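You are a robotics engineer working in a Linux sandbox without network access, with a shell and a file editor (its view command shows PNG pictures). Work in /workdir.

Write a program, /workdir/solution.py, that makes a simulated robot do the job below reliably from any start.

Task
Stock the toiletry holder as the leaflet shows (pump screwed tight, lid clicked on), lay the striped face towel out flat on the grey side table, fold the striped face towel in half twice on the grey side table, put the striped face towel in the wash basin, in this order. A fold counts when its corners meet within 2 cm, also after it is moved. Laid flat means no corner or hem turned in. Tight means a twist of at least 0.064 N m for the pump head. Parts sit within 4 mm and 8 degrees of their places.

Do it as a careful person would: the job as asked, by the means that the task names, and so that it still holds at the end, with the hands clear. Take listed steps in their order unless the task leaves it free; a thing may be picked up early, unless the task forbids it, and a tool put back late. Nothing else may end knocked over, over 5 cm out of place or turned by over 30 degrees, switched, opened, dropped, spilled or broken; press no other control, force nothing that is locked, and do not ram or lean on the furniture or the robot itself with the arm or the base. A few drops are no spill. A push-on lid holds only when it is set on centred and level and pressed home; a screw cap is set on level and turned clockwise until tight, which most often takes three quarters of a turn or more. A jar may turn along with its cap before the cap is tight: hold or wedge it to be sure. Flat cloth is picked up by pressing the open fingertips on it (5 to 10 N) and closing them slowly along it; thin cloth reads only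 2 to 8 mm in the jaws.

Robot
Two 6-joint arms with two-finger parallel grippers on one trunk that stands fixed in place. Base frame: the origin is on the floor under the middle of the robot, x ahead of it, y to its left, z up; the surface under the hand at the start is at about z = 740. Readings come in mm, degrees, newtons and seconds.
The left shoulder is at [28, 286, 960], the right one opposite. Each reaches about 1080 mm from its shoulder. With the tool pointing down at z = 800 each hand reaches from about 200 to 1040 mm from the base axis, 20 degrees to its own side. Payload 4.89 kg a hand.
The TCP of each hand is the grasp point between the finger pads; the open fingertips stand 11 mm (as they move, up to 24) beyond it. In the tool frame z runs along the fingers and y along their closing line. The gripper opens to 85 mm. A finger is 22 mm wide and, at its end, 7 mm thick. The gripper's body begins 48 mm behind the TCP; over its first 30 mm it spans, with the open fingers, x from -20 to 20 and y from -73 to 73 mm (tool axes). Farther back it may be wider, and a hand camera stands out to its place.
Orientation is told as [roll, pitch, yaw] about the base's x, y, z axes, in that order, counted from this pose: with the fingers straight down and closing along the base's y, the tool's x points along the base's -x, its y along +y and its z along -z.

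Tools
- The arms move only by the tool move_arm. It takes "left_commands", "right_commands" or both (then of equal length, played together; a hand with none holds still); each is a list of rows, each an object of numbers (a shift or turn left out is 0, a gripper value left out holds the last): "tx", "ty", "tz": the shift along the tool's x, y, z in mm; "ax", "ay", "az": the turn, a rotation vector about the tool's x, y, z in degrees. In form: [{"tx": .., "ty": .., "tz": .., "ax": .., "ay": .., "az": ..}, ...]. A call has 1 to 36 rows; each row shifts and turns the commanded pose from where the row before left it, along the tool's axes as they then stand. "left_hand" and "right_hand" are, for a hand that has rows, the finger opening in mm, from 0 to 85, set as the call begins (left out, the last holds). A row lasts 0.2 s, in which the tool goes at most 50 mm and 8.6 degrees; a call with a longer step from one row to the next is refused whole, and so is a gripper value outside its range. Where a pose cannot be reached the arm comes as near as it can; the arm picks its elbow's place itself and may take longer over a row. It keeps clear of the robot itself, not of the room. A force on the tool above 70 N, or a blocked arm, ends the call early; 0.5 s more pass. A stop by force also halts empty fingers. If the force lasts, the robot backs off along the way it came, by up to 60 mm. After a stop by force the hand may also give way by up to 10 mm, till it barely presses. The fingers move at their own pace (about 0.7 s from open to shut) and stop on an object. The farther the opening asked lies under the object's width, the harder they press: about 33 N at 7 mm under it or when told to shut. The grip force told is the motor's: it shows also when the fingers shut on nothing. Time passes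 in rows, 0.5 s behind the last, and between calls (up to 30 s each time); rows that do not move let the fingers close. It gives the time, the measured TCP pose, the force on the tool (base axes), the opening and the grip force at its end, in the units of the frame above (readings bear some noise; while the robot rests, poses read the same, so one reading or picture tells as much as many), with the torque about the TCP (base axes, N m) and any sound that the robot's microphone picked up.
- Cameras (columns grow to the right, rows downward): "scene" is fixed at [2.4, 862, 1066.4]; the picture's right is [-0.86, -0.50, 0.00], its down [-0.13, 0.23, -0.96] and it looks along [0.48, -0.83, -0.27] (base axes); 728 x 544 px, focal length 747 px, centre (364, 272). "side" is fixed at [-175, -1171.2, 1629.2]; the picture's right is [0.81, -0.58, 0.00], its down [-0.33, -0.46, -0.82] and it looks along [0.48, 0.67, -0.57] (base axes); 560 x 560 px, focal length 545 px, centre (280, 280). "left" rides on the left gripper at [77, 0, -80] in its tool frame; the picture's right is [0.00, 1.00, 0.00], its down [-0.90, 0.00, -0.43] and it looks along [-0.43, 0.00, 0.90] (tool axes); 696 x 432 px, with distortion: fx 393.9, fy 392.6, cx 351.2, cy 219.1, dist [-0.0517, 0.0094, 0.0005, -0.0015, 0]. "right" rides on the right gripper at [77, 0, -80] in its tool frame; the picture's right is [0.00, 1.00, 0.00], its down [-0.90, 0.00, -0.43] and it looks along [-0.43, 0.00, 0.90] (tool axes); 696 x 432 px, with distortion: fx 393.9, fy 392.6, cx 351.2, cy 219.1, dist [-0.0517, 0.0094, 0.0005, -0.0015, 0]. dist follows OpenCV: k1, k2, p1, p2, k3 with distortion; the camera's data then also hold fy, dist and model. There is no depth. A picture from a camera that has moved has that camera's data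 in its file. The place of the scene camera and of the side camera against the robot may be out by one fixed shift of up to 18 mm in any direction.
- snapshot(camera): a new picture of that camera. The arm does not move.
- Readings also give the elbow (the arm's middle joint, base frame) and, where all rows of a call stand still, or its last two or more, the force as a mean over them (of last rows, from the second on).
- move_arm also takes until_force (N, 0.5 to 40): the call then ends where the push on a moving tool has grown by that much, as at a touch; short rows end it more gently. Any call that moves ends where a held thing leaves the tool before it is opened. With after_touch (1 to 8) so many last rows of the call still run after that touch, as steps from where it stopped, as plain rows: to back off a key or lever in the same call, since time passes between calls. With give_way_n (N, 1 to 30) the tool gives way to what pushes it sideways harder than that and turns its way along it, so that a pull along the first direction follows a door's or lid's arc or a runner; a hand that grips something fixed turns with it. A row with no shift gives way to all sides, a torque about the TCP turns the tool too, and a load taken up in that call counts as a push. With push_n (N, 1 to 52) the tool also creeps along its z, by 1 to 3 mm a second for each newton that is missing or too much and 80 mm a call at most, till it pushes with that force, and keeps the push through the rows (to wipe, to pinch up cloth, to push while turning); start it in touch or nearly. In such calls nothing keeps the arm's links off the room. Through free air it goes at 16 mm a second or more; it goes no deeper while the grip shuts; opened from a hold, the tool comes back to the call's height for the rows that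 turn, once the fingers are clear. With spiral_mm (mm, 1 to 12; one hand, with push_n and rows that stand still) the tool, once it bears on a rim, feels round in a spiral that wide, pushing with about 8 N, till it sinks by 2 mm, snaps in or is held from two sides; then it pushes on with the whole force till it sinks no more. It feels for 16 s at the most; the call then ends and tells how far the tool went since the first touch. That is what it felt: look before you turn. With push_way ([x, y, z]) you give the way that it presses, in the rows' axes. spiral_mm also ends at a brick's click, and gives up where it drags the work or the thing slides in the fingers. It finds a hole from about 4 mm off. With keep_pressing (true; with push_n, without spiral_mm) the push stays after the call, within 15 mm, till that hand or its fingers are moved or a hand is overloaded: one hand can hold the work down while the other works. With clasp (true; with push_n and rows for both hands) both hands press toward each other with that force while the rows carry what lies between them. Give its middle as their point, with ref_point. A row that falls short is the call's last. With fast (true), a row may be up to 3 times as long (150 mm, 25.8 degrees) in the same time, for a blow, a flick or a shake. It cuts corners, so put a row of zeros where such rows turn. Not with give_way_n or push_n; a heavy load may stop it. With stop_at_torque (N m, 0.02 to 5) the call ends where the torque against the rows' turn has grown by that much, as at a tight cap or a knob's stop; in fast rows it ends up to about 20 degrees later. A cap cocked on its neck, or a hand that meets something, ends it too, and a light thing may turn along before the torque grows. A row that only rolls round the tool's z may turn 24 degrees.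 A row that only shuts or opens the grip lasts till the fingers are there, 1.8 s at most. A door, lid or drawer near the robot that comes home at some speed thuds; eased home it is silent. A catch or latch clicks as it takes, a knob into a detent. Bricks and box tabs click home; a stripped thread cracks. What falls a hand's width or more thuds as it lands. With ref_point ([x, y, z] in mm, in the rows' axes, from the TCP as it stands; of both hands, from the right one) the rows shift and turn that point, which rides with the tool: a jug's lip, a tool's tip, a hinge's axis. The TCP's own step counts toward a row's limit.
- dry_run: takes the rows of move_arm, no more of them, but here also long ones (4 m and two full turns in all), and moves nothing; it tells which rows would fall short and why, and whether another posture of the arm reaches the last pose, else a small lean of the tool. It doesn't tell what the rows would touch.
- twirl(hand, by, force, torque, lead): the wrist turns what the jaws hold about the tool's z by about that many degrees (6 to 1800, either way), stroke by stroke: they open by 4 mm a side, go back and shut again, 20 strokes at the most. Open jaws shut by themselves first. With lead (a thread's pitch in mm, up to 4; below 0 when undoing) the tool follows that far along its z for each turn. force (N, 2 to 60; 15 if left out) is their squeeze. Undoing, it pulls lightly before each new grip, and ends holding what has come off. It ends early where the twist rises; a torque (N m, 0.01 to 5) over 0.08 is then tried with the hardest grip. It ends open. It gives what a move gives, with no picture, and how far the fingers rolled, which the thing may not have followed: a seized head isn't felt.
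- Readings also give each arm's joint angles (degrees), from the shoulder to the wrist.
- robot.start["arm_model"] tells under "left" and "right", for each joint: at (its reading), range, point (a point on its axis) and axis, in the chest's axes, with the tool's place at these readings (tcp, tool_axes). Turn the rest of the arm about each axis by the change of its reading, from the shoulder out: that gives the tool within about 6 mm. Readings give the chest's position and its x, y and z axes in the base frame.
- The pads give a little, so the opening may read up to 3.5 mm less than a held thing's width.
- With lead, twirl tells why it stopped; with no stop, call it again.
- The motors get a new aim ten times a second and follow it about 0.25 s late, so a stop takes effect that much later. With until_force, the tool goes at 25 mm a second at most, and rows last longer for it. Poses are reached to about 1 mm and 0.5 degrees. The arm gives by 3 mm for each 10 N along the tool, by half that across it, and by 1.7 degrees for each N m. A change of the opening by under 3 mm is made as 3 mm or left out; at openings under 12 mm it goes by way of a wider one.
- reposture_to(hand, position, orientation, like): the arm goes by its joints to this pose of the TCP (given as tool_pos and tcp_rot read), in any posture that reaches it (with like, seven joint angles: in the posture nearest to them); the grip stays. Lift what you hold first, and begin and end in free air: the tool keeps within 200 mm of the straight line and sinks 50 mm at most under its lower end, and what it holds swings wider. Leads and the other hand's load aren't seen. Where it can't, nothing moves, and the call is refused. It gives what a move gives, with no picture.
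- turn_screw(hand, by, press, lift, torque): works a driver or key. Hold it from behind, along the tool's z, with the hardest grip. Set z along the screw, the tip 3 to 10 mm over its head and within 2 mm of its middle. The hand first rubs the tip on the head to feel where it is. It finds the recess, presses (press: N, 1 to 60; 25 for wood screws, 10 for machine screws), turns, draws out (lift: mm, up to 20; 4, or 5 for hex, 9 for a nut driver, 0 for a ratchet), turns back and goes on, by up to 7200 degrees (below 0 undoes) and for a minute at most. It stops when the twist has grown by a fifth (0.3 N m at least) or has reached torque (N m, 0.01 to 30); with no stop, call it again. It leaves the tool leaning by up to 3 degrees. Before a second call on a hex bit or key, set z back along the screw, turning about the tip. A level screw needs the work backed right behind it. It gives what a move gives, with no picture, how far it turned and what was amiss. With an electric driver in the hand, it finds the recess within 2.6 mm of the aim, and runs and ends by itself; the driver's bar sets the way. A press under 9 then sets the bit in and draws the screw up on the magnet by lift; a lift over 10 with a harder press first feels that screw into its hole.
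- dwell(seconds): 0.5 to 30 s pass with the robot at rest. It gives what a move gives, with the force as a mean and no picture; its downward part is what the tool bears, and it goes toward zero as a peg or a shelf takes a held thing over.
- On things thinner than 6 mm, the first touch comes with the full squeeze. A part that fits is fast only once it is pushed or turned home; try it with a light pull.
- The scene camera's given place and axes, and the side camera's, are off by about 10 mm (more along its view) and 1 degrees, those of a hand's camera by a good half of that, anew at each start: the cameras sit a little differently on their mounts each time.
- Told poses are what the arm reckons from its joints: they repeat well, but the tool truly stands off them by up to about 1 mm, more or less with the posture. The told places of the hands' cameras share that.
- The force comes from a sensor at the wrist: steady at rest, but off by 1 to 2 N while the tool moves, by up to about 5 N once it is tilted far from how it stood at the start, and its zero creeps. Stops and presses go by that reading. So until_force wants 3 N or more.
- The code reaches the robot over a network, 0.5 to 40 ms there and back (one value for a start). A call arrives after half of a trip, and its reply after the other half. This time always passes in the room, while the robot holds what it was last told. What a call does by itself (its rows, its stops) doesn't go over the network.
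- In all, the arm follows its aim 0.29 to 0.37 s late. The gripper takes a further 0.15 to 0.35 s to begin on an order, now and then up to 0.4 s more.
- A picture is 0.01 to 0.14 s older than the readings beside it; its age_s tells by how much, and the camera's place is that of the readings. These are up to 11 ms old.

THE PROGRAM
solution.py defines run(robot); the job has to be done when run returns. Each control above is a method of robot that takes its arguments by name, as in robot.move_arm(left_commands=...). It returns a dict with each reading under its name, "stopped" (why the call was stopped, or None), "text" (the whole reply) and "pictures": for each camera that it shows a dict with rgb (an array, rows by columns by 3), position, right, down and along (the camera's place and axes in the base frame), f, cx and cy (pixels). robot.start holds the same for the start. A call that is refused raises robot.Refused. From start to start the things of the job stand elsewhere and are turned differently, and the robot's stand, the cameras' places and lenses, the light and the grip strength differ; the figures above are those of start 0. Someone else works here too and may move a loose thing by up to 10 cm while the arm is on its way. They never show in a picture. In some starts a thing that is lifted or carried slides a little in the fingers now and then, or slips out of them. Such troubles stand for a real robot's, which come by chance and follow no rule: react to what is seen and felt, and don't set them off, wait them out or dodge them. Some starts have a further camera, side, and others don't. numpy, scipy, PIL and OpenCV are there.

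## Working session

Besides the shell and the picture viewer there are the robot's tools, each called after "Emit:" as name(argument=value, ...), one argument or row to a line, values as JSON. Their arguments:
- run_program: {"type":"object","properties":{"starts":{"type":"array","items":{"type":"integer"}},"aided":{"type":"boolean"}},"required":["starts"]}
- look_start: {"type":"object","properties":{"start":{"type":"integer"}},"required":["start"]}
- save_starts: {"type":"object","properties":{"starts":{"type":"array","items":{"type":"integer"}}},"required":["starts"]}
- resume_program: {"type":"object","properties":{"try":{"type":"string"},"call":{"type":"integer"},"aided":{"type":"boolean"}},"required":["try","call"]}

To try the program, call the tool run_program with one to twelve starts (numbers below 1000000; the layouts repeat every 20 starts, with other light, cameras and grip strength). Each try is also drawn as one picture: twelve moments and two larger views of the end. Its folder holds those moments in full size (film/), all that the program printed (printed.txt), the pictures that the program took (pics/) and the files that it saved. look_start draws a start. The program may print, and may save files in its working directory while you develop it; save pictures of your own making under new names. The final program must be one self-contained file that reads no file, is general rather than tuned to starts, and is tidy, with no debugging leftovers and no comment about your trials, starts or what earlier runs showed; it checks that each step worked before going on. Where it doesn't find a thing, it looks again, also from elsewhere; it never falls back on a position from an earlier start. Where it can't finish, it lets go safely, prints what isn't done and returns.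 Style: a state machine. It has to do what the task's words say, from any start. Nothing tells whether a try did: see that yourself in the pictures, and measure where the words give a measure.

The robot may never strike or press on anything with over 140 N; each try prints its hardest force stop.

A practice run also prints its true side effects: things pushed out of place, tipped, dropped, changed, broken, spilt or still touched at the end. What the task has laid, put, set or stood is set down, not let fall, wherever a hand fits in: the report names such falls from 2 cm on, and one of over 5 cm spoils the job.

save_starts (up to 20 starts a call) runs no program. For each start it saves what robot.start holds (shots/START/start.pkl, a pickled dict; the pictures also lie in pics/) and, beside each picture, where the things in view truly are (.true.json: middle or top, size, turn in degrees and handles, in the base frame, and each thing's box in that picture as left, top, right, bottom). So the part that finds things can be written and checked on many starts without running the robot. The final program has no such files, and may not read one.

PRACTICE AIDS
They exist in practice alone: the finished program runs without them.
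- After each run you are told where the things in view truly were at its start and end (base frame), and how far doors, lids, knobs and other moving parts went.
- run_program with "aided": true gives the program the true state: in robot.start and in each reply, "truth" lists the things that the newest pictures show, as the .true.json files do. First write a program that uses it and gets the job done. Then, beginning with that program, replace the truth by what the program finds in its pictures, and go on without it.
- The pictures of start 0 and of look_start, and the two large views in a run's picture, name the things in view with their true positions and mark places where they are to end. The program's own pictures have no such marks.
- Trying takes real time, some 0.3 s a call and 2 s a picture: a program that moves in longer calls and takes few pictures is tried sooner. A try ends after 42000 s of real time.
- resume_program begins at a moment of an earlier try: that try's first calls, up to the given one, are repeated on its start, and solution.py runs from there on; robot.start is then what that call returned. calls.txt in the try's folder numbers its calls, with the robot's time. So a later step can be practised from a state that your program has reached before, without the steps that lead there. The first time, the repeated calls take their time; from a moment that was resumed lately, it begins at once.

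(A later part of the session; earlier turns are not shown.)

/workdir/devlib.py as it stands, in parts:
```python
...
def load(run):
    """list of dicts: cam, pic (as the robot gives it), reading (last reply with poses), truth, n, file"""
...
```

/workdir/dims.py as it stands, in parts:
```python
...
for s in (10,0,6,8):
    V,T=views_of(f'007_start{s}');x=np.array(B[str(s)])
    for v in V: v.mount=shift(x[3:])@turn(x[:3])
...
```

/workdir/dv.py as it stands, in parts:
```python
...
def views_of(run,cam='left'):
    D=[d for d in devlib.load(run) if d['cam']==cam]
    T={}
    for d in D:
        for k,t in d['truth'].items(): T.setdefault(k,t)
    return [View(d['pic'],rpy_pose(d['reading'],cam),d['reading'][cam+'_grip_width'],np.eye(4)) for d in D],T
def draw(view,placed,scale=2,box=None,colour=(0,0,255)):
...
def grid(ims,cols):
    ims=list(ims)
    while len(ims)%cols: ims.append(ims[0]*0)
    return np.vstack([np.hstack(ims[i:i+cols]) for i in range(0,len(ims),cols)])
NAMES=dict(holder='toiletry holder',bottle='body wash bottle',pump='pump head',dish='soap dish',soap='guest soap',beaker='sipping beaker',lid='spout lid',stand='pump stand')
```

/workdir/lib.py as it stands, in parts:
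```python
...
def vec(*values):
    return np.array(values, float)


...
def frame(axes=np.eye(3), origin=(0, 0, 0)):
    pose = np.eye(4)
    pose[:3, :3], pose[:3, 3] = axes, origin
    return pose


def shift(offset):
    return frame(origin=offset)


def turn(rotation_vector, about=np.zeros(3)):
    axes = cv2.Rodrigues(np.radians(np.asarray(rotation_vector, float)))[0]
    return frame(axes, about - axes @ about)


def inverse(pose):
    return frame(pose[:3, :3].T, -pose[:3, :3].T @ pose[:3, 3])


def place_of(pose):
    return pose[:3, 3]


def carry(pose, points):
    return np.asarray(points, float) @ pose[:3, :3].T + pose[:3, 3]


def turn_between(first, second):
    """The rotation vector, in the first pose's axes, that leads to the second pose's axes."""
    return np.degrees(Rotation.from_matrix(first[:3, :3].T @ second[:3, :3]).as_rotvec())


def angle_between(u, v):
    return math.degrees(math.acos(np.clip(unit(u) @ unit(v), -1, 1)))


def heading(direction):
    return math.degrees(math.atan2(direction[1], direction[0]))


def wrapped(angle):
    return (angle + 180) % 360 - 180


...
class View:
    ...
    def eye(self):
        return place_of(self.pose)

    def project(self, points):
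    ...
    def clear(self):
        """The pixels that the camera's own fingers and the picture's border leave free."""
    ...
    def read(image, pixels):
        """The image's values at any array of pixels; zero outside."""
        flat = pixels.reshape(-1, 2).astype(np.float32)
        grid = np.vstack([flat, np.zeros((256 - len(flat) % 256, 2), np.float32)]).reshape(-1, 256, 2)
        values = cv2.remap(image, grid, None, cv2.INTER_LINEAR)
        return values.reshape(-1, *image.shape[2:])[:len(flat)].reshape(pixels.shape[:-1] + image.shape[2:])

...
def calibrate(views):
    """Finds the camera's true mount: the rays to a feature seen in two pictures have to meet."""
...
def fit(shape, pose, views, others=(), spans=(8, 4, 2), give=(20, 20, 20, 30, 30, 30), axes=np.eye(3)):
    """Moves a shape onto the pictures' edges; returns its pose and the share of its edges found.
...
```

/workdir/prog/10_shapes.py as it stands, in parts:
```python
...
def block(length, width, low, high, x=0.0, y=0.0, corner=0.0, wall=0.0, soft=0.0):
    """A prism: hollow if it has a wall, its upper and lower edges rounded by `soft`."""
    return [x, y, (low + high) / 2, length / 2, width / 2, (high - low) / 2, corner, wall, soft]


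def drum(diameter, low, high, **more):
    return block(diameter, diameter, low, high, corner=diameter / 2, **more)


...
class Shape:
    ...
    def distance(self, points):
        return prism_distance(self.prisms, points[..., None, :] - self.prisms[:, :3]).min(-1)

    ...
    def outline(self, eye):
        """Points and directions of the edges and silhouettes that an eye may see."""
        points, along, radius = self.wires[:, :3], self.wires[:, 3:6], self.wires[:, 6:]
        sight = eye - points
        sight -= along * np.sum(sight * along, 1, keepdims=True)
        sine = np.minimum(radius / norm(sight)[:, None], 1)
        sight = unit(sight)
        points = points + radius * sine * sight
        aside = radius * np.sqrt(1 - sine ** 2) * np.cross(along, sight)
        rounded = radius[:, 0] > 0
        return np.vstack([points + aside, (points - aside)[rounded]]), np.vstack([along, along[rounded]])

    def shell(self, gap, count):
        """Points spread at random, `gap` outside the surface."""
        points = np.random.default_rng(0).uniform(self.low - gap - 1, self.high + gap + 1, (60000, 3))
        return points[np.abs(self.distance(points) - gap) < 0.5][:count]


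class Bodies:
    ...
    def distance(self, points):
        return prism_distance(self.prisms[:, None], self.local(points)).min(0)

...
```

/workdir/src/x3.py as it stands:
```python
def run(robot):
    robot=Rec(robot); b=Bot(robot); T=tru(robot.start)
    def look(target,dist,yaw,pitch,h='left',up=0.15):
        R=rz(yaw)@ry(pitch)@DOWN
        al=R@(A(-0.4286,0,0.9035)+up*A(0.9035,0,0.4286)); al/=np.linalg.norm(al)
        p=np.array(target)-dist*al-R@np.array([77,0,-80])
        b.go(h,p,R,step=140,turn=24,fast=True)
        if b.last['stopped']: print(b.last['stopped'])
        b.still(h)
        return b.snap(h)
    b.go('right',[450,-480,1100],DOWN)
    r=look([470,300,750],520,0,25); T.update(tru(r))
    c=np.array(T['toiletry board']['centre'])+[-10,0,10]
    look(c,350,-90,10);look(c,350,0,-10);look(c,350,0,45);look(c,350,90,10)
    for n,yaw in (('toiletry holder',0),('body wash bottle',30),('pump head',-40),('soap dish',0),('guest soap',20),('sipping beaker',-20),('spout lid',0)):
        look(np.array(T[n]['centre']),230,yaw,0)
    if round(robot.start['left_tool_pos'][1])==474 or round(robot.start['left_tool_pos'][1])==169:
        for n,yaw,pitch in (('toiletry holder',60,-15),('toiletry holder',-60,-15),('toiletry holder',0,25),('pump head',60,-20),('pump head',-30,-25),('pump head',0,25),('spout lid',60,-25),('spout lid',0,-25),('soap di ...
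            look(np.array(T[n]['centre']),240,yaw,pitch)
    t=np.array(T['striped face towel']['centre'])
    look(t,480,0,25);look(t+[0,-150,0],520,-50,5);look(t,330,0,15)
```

View /workdir/v/a.png

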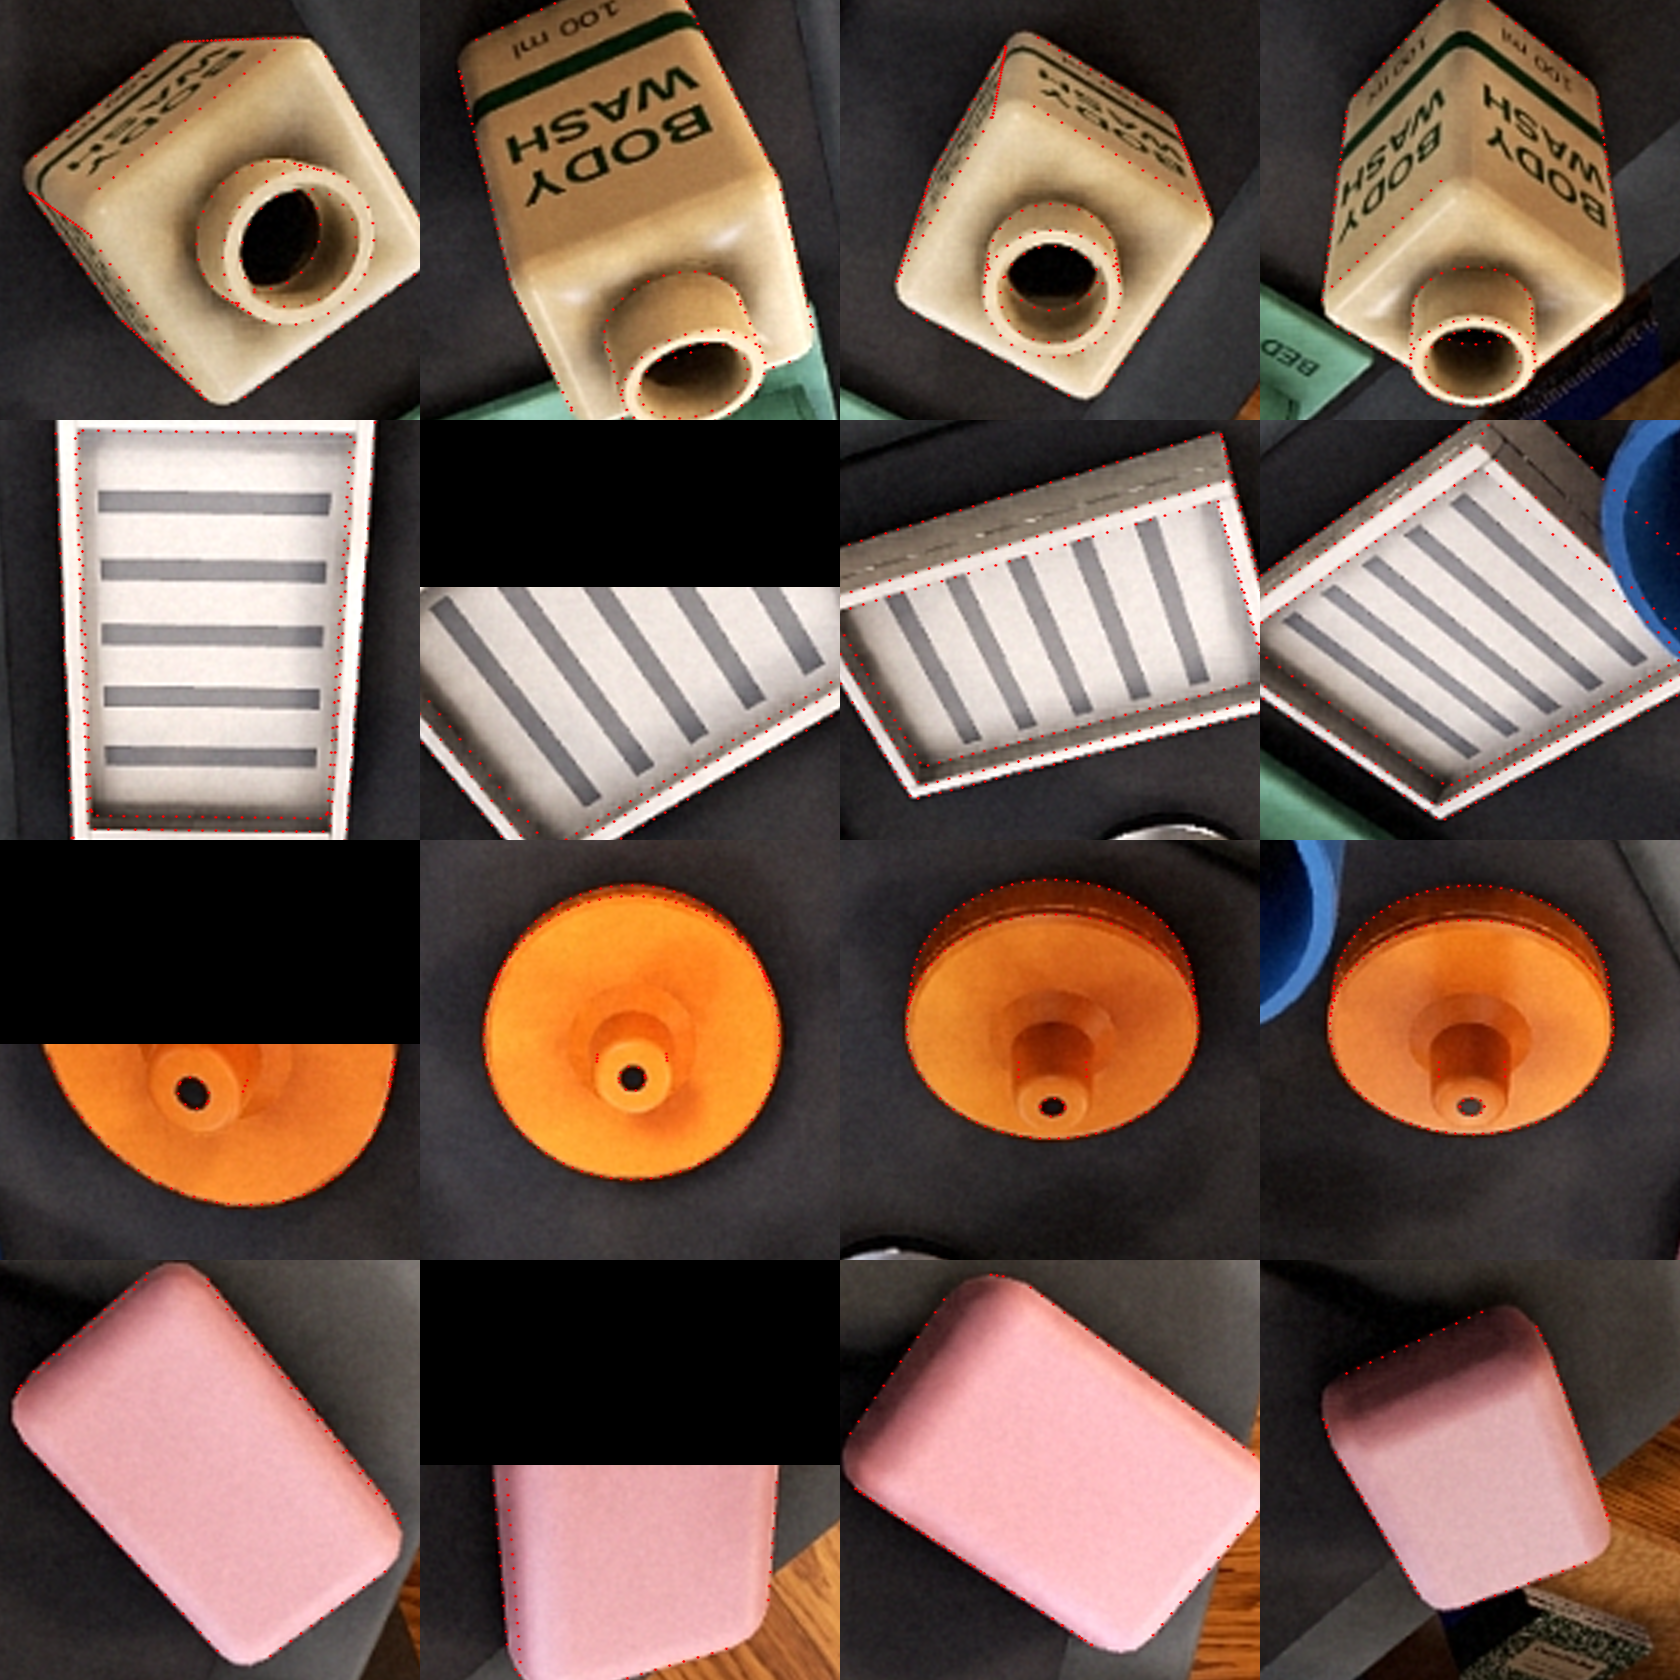

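View /workdir/v/d_holder.png

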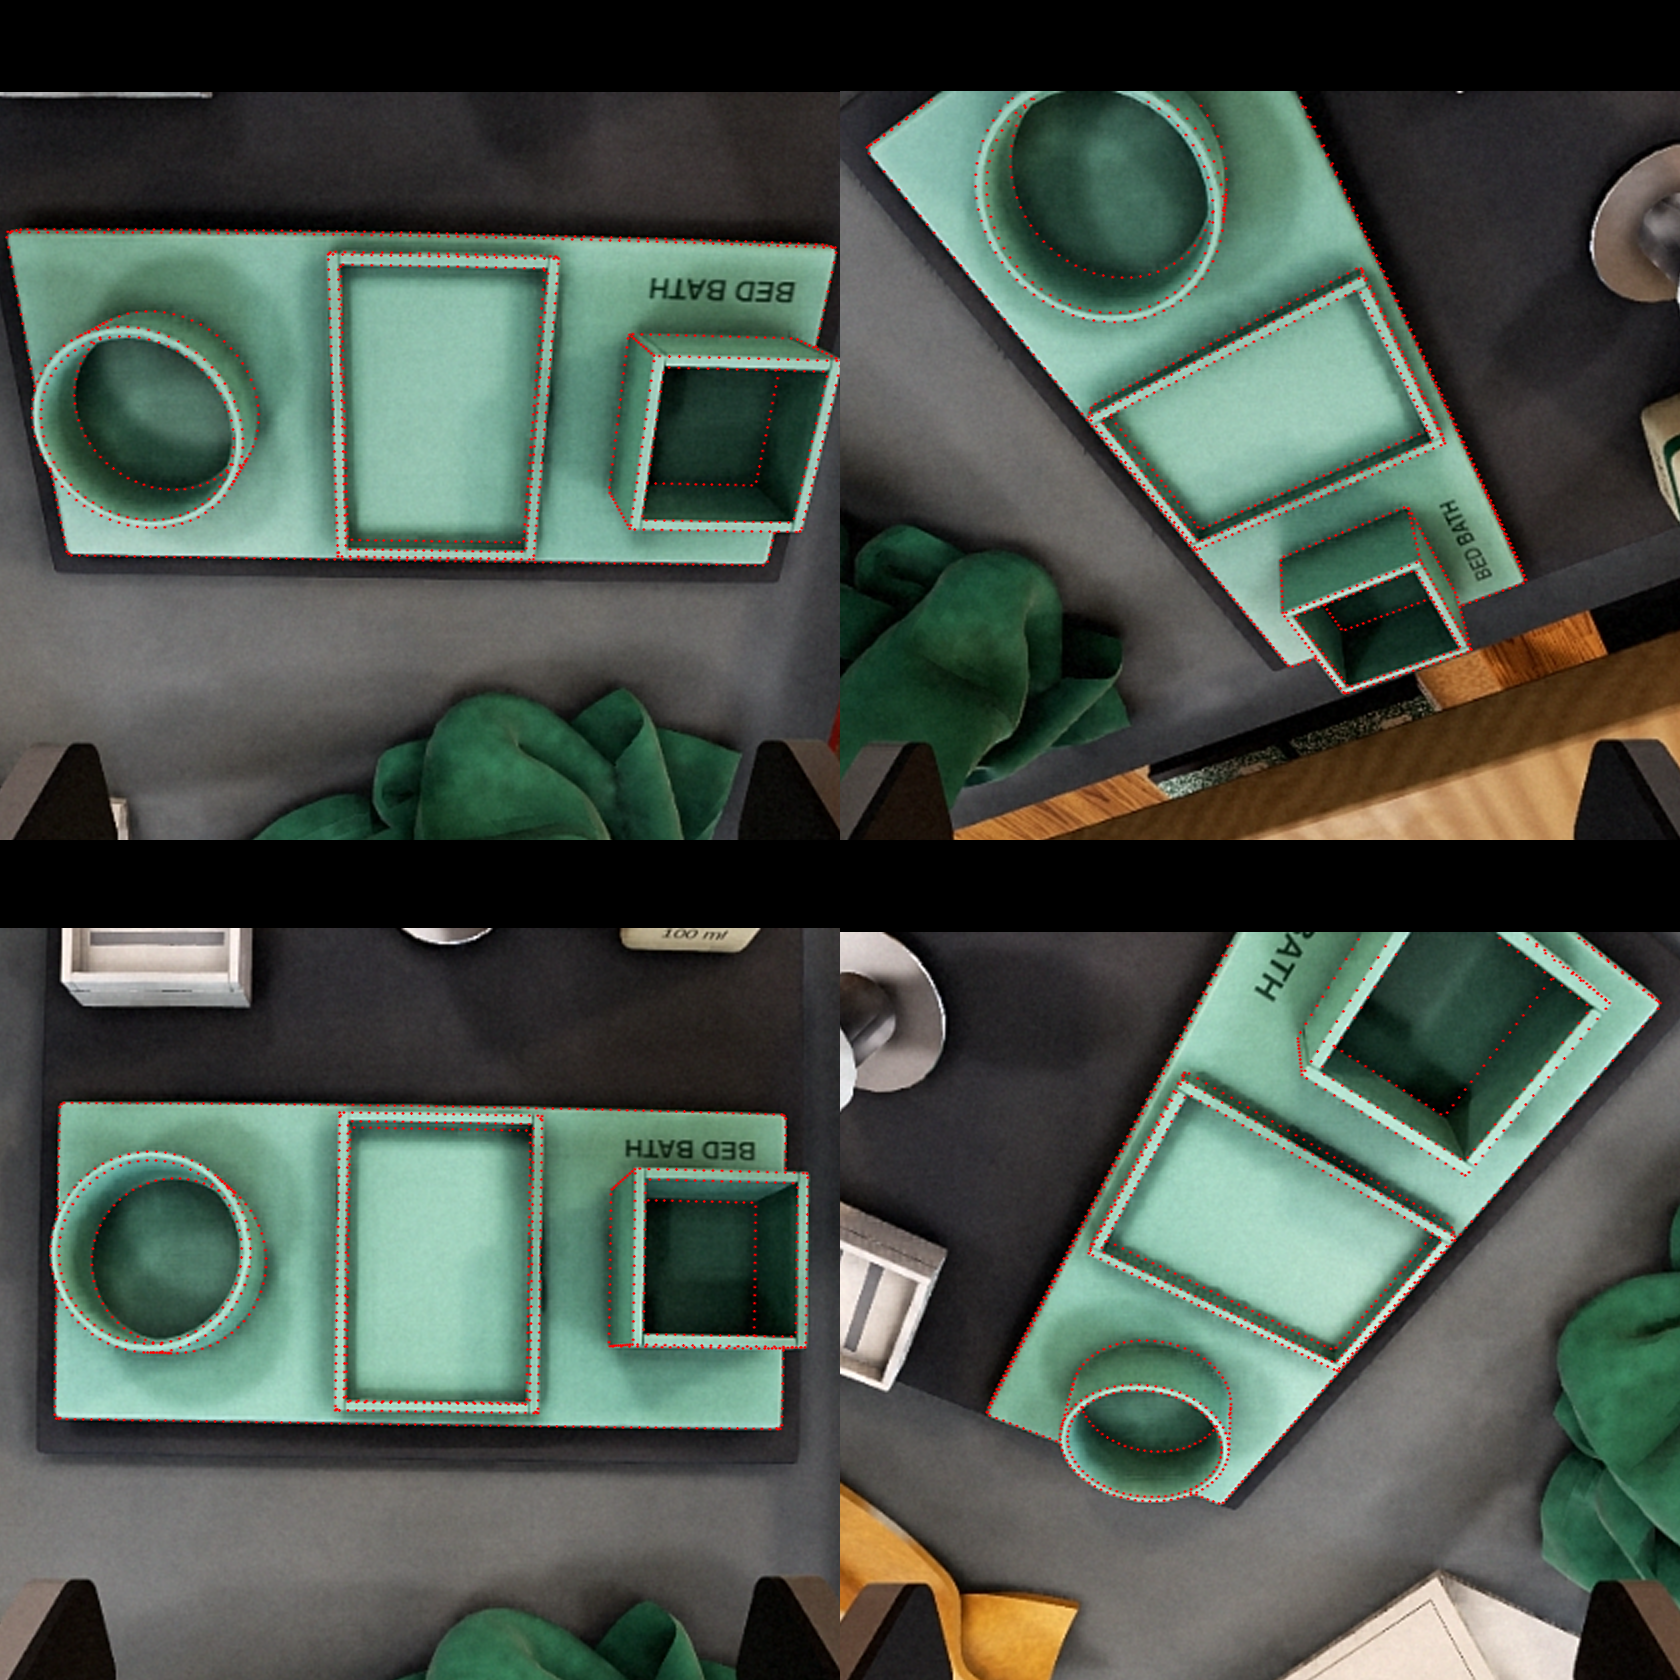

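```bash
cd /workdir
python3 - <<'E'
s=open('/workdir/prog/10_shapes.py').read()
s=s.replace("""        return np.vstack([points + aside, (points - aside)[rounded]]), np.vstack([along, along[rounded]])
""","""        points, along = np.vstack([points + aside, (points - aside)[rounded]]), np.vstack([along, along[rounded]])
        outside = self.distance(points) > -0.02
        return points[outside], along[outside]
""")
open('/workdir/prog/10_shapes.py','w').write(s)
E
cat > prog/25_parts.py <<'E'

# ---------------------------------------------------------------------------------------------
# The things of the job, and finding them
# ---------------------------------------------------------------------------------------------

TABLE_TOP = 740.0
BOARD_TOP = 746.0

SHAPES = {
    'holder': Shape(block(220, 96, 0, 8), block(47.2, 47.2, 8, 35, x=-80, wall=2.7),
                    block(59, 87, 8, 14, x=-5, wall=2.5), drum(55, 8, 29.7, x=74, wall=2.5), step=3.5),
    'bottle': Shape(block(40, 40, 0, 69.5, corner=3.7, soft=3.7), drum(20.8, 69.5, 82.6, wall=2.5), step=2),
    'pump': Shape(drum(5.4, -33, 14), drum(29, 0, 18, wall=2.5), drum(28, 14, 18), drum(8.5, 18, 26.5),
                  drum(18, 26.5, 35.5), block(7.5, 21.7, 28, 34.5, y=-10.85), step=1.5),
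    'dish': Shape(block(52, 80, 0, 18, wall=3), block(46, 74, 0, 12)),
    'soap': Shape(block(42, 68, 0, 22, corner=6.5, soft=6.5), step=2),
    'beaker': Shape(drum(47, 0, 70, wall=2.9), drum(41.2, 0, 3)),
    'lid': Shape(drum(55, 0, 10.8), drum(13.5, 10.8, 29.8, soft=2), drum(4.5, 29, 29.9), step=2),
    'stand': Shape(drum(42, 0, 4), drum(17.8, 4, 49.5, wall=3.2), step=2),
}

# Lowest and highest hue (0 to 180), saturation and brightness.
COLOURS = {
    'holder': ((55, 25, 70), (92, 165, 255)),
    'beaker': ((98, 100, 30), (120, 255, 255)),
    'soap': ((145, 22, 90), (185, 150, 255)),
    'lid': ((5, 150, 130), (24, 255, 255)),
    'bottle': ((12, 28, 110), (35, 150, 255)),
    'dish': ((0, 0, 150), (180, 60, 255)),
    'pump': ((0, 0, 150), (180, 70, 255)),
}

# The tilts at which a thing can come to rest.
RESTING_TILTS = {'holder': (0,), 'beaker': (0, 0, 12, 90), 'soap': (0,), 'lid': (0, 12), 'dish': (0,),
                 'bottle': (0, 0, 15, 35, 90), 'pump': (0, 90, 107)}


def colour_mask(view, bounds):
    hsv = cv2.cvtColor(cv2.GaussianBlur(view.rgb, (0, 0), 0.8), cv2.COLOR_RGB2HSV)
    low, high = np.array(bounds)
    return (cv2.inRange(hsv, low, high) | cv2.inRange(hsv, low - (180, 0, 0), high - (180, 0, 0))) > 0


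class Finder:
    """Finds things near a place from several views: first by their colour, then by their edges."""

    CELL = 3.0

    def __init__(self, views, centre, reach):
        self.views = views
        self.corner = vec(centre[0] - reach, centre[1] - reach, TABLE_TOP - 6)
        counts = (int(2 * reach / self.CELL),) * 2 + (48,)
        self.points = (self.corner + self.CELL * np.moveaxis(np.indices(counts), 0, -1)).astype(np.float32)
        self.pixels = []
        for view in views:
            column, row = np.moveaxis(np.clip(view.project(self.points).round(), 0, view.size - 1), -1, 0)
            self.pixels.append((row * view.size[0] + column).astype(np.int32))
        self.seen = sum(view.clear.ravel()[pixels] for view, pixels in zip(views, self.pixels))

    def votes(self, name, others):
        """For each cell, how well the views agree that it has the thing's colour."""
        hits = sum((colour_mask(view, COLOURS[name]) * view.clear).ravel()[pixels]
                   for view, pixels in zip(self.views, self.pixels))
        votes = (hits / np.maximum(self.seen, 1.5).astype(np.float32)) ** 2
        likely = np.nonzero(votes > 0.1)
        for shape, pose in others:
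            local = carry(inverse(pose), self.points[likely])
            inside = np.all((local > shape.low - (2, 2, 12)) & (local < shape.high + (2, 2, 12)), 1)
            votes[tuple(index[inside] for index in likely)] = 0
        return votes

    def guesses(self, name, others, count):
        """Poses that put the thing's surface on its colour and its surroundings off it."""
        shape, votes, random = SHAPES[name], self.votes(name, others), np.random.default_rng(1)
        skin, halo = shape.shell(-0.5, 110) - shape.middle, shape.shell(9, 70) - shape.middle
        seeds = self.points[votes > 0.6 * votes.max()]
        if votes.max() < 0.3:
            return []

        def merit(turns, middles):
            points = np.vstack([skin, halo]) @ turns.transpose(0, 2, 1) + middles[:, None]
            cells = np.clip(((points - self.corner) / self.CELL + 0.5).astype(int), 0, np.array(votes.shape) - 1)
            found = votes[cells[..., 0], cells[..., 1], cells[..., 2]]
            foot = points[:, :len(skin), 2].min(1)
            return (found[:, :len(skin)].mean(1) - 0.7 * found[:, len(skin):].mean(1)
                    - 0.03 * np.maximum(TABLE_TOP - foot, 0) - 0.004 * np.maximum(foot - BOARD_TOP - 3, 0))

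        angles = random.uniform(0, 360, (12000, 3))
        angles[:, 1] = random.choice(RESTING_TILTS[name], len(angles))
        turns = Rotation.from_euler('ZYZ', angles, degrees=True).as_matrix()
        middles = seeds[random.integers(len(seeds), size=len(angles))].astype(float)
        middles[:, 2] = BOARD_TOP - (turns[:, 2] @ skin.T).min(1)
        merits = merit(turns, middles)
        best = np.argsort(-merits)[:160]
        turns, middles, merits = turns[best], middles[best], merits[best]
        sway = vec(1, 1, 1) if max(RESTING_TILTS[name]) > 20 else vec(0.2, 0.2, 1)
        for size in np.geomspace(6, 1, 70):
            nudges = Rotation.from_rotvec(random.normal(0, 1.5 * size, (len(best), 3)) * sway, degrees=True)
            new_turns, new_middles = nudges.as_matrix() @ turns, middles + random.normal(0, size / 2, middles.shape)
            new_merits = merit(new_turns, new_middles)
            gain = new_merits > merits
            turns[gain], middles[gain], merits[gain] = new_turns[gain], new_middles[gain], new_merits[gain]
        poses = []
        for k in np.argsort(-merits):
            pose = frame(turns[k], middles[k]) @ shift(-shape.middle)
            if len(poses) < count and all(
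                    shape.distance(carry(inverse(other) @ pose, skin + shape.middle)).max() > 5 for other in poses):
                poses.append(pose)
        return poses

    def find(self, name, others):
        """The thing's pose and the share of its edges that were found."""
        guesses = self.guesses(name, others, 5)
        if name == 'holder':
            guesses = [pose @ turn(half * Z) for pose in guesses[:2] for half in (0, 180)]
        if name == 'pump':
            guesses += [pose @ turn(roll * Z) for pose in guesses[:1] for roll in range(60, 360, 60)]
        fits = [fit(SHAPES[name], pose, self.views, others) for pose in guesses]
        if not fits:
            return None, 0.0
        return fit(SHAPES[name], max(fits, key=lambda result: result[1])[0], self.views, others, spans=(4, 2))

E
cat prog/*.py > lib.py
cat > t_find.py <<'E'
from dv import *
import sys,pickle
B=json.load(open('ba.json'))
for s in map(int,sys.argv[1:]):
    V,T=views_of(f'007_start{s}');t=time.time()
    m,n=calibrate(V[:5]);x=np.array(B[str(s)])
    print(s,'cal',n,turn_between(np.eye(4),m)-x[:3],place_of(m)-x[3:],round(time.time()-t,1))
    for v in V:v.mount=m
    F=Finder(V[:5],T['toiletry board']['centre'],250);placed=[];P={}
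    for n in COLOURS:
        p,q=F.find(n,placed)
        if p is None: print(n,'none');continue
        placed.append((SHAPES[n],p));tr=T[NAMES[n]];P[n]=p
        print(f'  {n:7s} {q:.2f}',(carry(p,SHAPES[n].middle)-tr['centre']).round(1),round(angle_between(p[:3,2],Z)-tr['tilt'],1),round(wrapped(heading(p[:3,0])-tr['yaw']),1) if n in('holder','bottle','dish','soap') else '')
    print('  time',round(time.time()-t,1))
    pickle.dump((m,P),open(f'v/f{s}.pkl','wb'))
    cv2.imwrite(f'v/f{s}.png',draw(V[1],placed,1.5))
E
export OMP_NUM_THREADS=1 OPENBLAS_NUM_THREADS=1; python3 t_find.py 0 3 4 6 7 8 > o1.txt 2>&1 & python3 t_find.py 9 10 13 14 18 19 >o2.txt 2>&1; wait; cat o1.txt o2.txt
```

```text
0 cal 322 [-0.02 -0.06  0.11] [ 0.35 -0.35  1.14] 0.6
  holder  0.56 [-0.4 -1.9 -0.4] 0.3 -0.4
  beaker  0.66 [-0.1 -1.   0. ] 0.6 
  soap    0.36 [13.5 11.4  0.5] 2.7 -90.0
  lid     0.65 [-0.1 -1.2 -0. ] 0.6 
  bottle  0.25 [  8.9  66.5 -14.3] 85.4 -61.1
  dish    0.48 [-1.2 -1.4 -0.4] 1.5 -0.2
  pump    0.14 [-64.8  78.5  -4. ] 23.7 
  time 4.9
3 cal 362 [ 0.01  0.03 -0.07] [-0.14  0.1  -0.53] 0.5
  holder  0.55 [ 0.8 -0.5  0.6] -0.7 0.1
  beaker  0.64 [ 0.6 -0.4 -0. ] 0.2 
  soap    0.93 [-0.1 -0.7 -1. ] 0.9 -0.4
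  lid     0.69 [-0.1 -0.6  0. ] 0.5 
  bottle  0.36 [ -2.6  88.1 -12.8] 90.7 165.2
  dish    0.70 [ 0.6 -0.2  0.2] 0.2 -0.0
  pump    0.14 [-20.2 -96.9  25. ] -62.4 
  time 4.5
4 cal 240 [-0.09 -0.   -0.06] [ 0.06 -0.69  1.1 ] 0.5
  holder  0.63 [0.  0.8 1.3] 0.1 0.4
  beaker  0.68 [0.4 0.4 0.1] 0.5 
  soap    0.92 [0.1 0.4 0.2] 1.8 -179.4
  lid     0.73 [0.4 0.4 0.3] 0.3 
  bottle  0.19 [82.1 38.2 12.5] -6.8 89.5
  dish    0.62 [0.3 0.6 0.5] 1.1 -0.0
  pump    0.06 [ 181.5 -145.6   20.8] -66.2 
  time 4.5
6 cal 328 [-0.01  0.05 -0.21] [-0.05 -0.04 -1.09] 0.5
  holder  0.59 [1.1 0.7 1.4] 0.3 0.2
  beaker  0.65 [0.9 0.1 0.1] 0.3 
  soap    0.80 [ 0.5  0.5 -0.3] 1.1 0.2
  lid     0.69 [ 0.3  0.2 -1.2] -1.1 
  bottle  0.18 [ 254.3 -228.1    1.4] 25.9 83.8
  dish    0.64 [1.2 0.4 0. ] 0.6 -179.9
  pump    0.25 [ 306.5 -211.2   -1.5] -17.2 
  time 4.2
7 cal 297 [-0.05  0.02 -0.1 ] [-0.03 -0.45 -0.29] 0.5
  holder  0.61 [-0.6 -0.9  0.2] 0.1 0.5
  beaker  0.24 [17.2  5.8 11.5] 9.7 
  soap    0.87 [-1.6 -1.1 -0.7] 1.3 -0.4
  lid     0.69 [-0.9 -1.5  0.2] 0.5 
  bottle  0.29 [ 14.8 101.   -8.4] 102.7 -99.7
  dish    0.60 [-0.9 -1.6  0. ] 1.1 -0.1
  pump    0.14 [ 18.3 -94.   10. ] -93.7 
  time 4.6
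8 cal 330 [-0.07  0.01 -0.12] [ 0.12 -0.6   0.7 ] 0.5
  holder  0.60 [ 0.4 -0.6  0.5] 0.2 -0.1
  beaker  0.58 [ 0.7 -0.8  0.7] -0.7 
  soap    0.94 [ 1.2 -0.4 -0.3] 1.9 -180.0
  lid     0.69 [ 1.  -0.7  0.2] 0.6 
  bottle  0.75 [ 0.4 -0.8  0.6] 0.1 90.9
  dish    0.65 [ 1.2 -0.3 -0. ] 1.1 -0.2
  pump    0.18 [-29.9 -81.3   7.5] -86.7 
  time 4.4
9 cal 359 [ 0.08 -0.01  0.08] [0.   0.34 0.84] 0.6
  holder  0.63 [-0.5  1.9 -0.3] 0.2 0.4
  beaker  0.72 [-0.5  1.3  0.3] 0.6 
  soap    0.93 [ 0.1  2.  -0.1] 1.8 -179.5
  lid     0.70 [0.3 1.8 0.2] 1.2 
  bottle  0.33 [17.3 92.4 -6.7] 110.9 -92.0
  dish    0.55 [-0.1  2.1 -0.3] 0.5 0.3
  pump    0.04 [-191.3  -17.8   29.9] -70.2 
  time 4.7
10 cal 212 [-0.01 -0.04  0.06] [ 0.41 -0.1  -1.02] 0.5
  holder  0.66 [0.1 0.2 0.9] 0.1 -0.2
  beaker  0.71 [-1.3  0.7  0.3] 0.4 
  soap    0.89 [-1.3  0.7 -0.1] 2.7 179.7
  lid     0.68 [-0.4  1.   0. ] 0.4 
  bottle  0.77 [-0.3  1.   0.8] 0.3 -90.1
  dish    0.74 [-0.9  0.5  0. ] 0.7 -0.2
  pump    0.47 [-0.2  0.7  0.7] -0.1 
  time 4.6
13 cal 237 [-0.02 -0.02  0.05] [ 0.14 -0.5   2.34] 0.6
  holder  0.60 [ 0.6 -0.7 -0.8] 0.4 0.0
  beaker  0.63 [ 1.3  0.2 -0.4] 0.6 
  soap    0.85 [ 1.5 -1.  -1.1] 4.8 179.2
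  lid     0.64 [ 1.4 -0.3 -0.6] 0.5 
  bottle  0.70 [ 0.8 -1.6 -0.9] -0.1 0.2
  dish    0.67 [ 0.9 -0.2 -0.9] 0.4 -0.2
  pump    0.57 [ 1.   0.1 -0.2] -0.6 
  time 4.4
14 cal 329 [-0.   -0.   -0.09] [ 0.14 -0.04  0.51] 0.5
  holder  0.57 [-0.6  0.1 -0.9] 0.1 0.4
  beaker  0.62 [-0.2  0.2  0.1] 0.7 
  soap    0.87 [-0.7  0.2 -0.8] 2.4 -0.6
  lid     0.71 [-0.1  0.2 -0.2] 0.4 
  bottle  0.39 [-40.7 100.3 -12.8] 110.5 44.4
  dish    0.60 [-0.5  0.4 -0.1] 0.8 179.7
  pump    0.23 [ 213.4 -236.4   40.5] -64.0 
  time 4.2
18 cal 241 [ 0.05 -0.04  0.12] [0.16 0.3  0.02] 0.4
  holder  0.57 [0.8 0.3 0.6] 0.1 0.1
  beaker  0.61 [0.3 0.6 0.3] 0.6 
  soap    0.83 [1.2 1.3 0.8] 2.0 -0.6
  lid     0.69 [0.8 1.  0.3] 0.1 
  bottle  0.28 [ 281.3 -228.7   -3.2] 13.9 -28.4
  dish    0.65 [ 0.4  0.6 -0.1] 1.2 -0.2
  pump    0.59 [0.6 0.9 0.5] -0.4 
  time 4.2
19 cal 284 [-0.02 -0.03  0.02] [ 0.14 -0.09 -1.  ] 0.5
  holder  0.60 [0.7 0.1 0.8] -0.7 -0.2
  beaker  0.74 [0.4 0.3 0. ] 0.4 
  soap    0.92 [ 0.8  0.9 -0.4] 0.9 -179.7
  lid     0.71 [ 0.5  0.7 -0.3] -0.9 
  bottle  0.34 [ 21.9 100.2 -13.6] 90.1 -91.2
  dish    0.69 [ 0.8  0.1 -0.3] 1.0 179.9
  pump    0.16 [ -34.7 -121.5    9. ] -68.5 
  time 4.5
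```

```bash
cd /workdir; cat > t1.py <<'E'
from dv import *
ims=[]
for s in (0,4,6,7,9,14):
    V,T=views_of(f'007_start{s}')
    for k in (3,4):
        v=V[k];im=np.zeros_like(v.rgb)
        for n,c in (('holder',(0,255,0)),('beaker',(255,0,0)),('soap',(255,0,255)),('lid',(0,128,255)),('pump',(255,255,255)),('bottle',(0,255,255))): im[colour_mask(v,COLOURS[n])]=c
        im[v.clear==0]//=3
        ims+=[cv2.resize(a,None,fx=.65,fy=.65,interpolation=cv2.INTER_AREA) for a in (v.rgb[:,:,::-1],im)]
cv2.imwrite('v/a.png',grid(ims,4))
E
python3 t1.py
```

```text
(no output)
```

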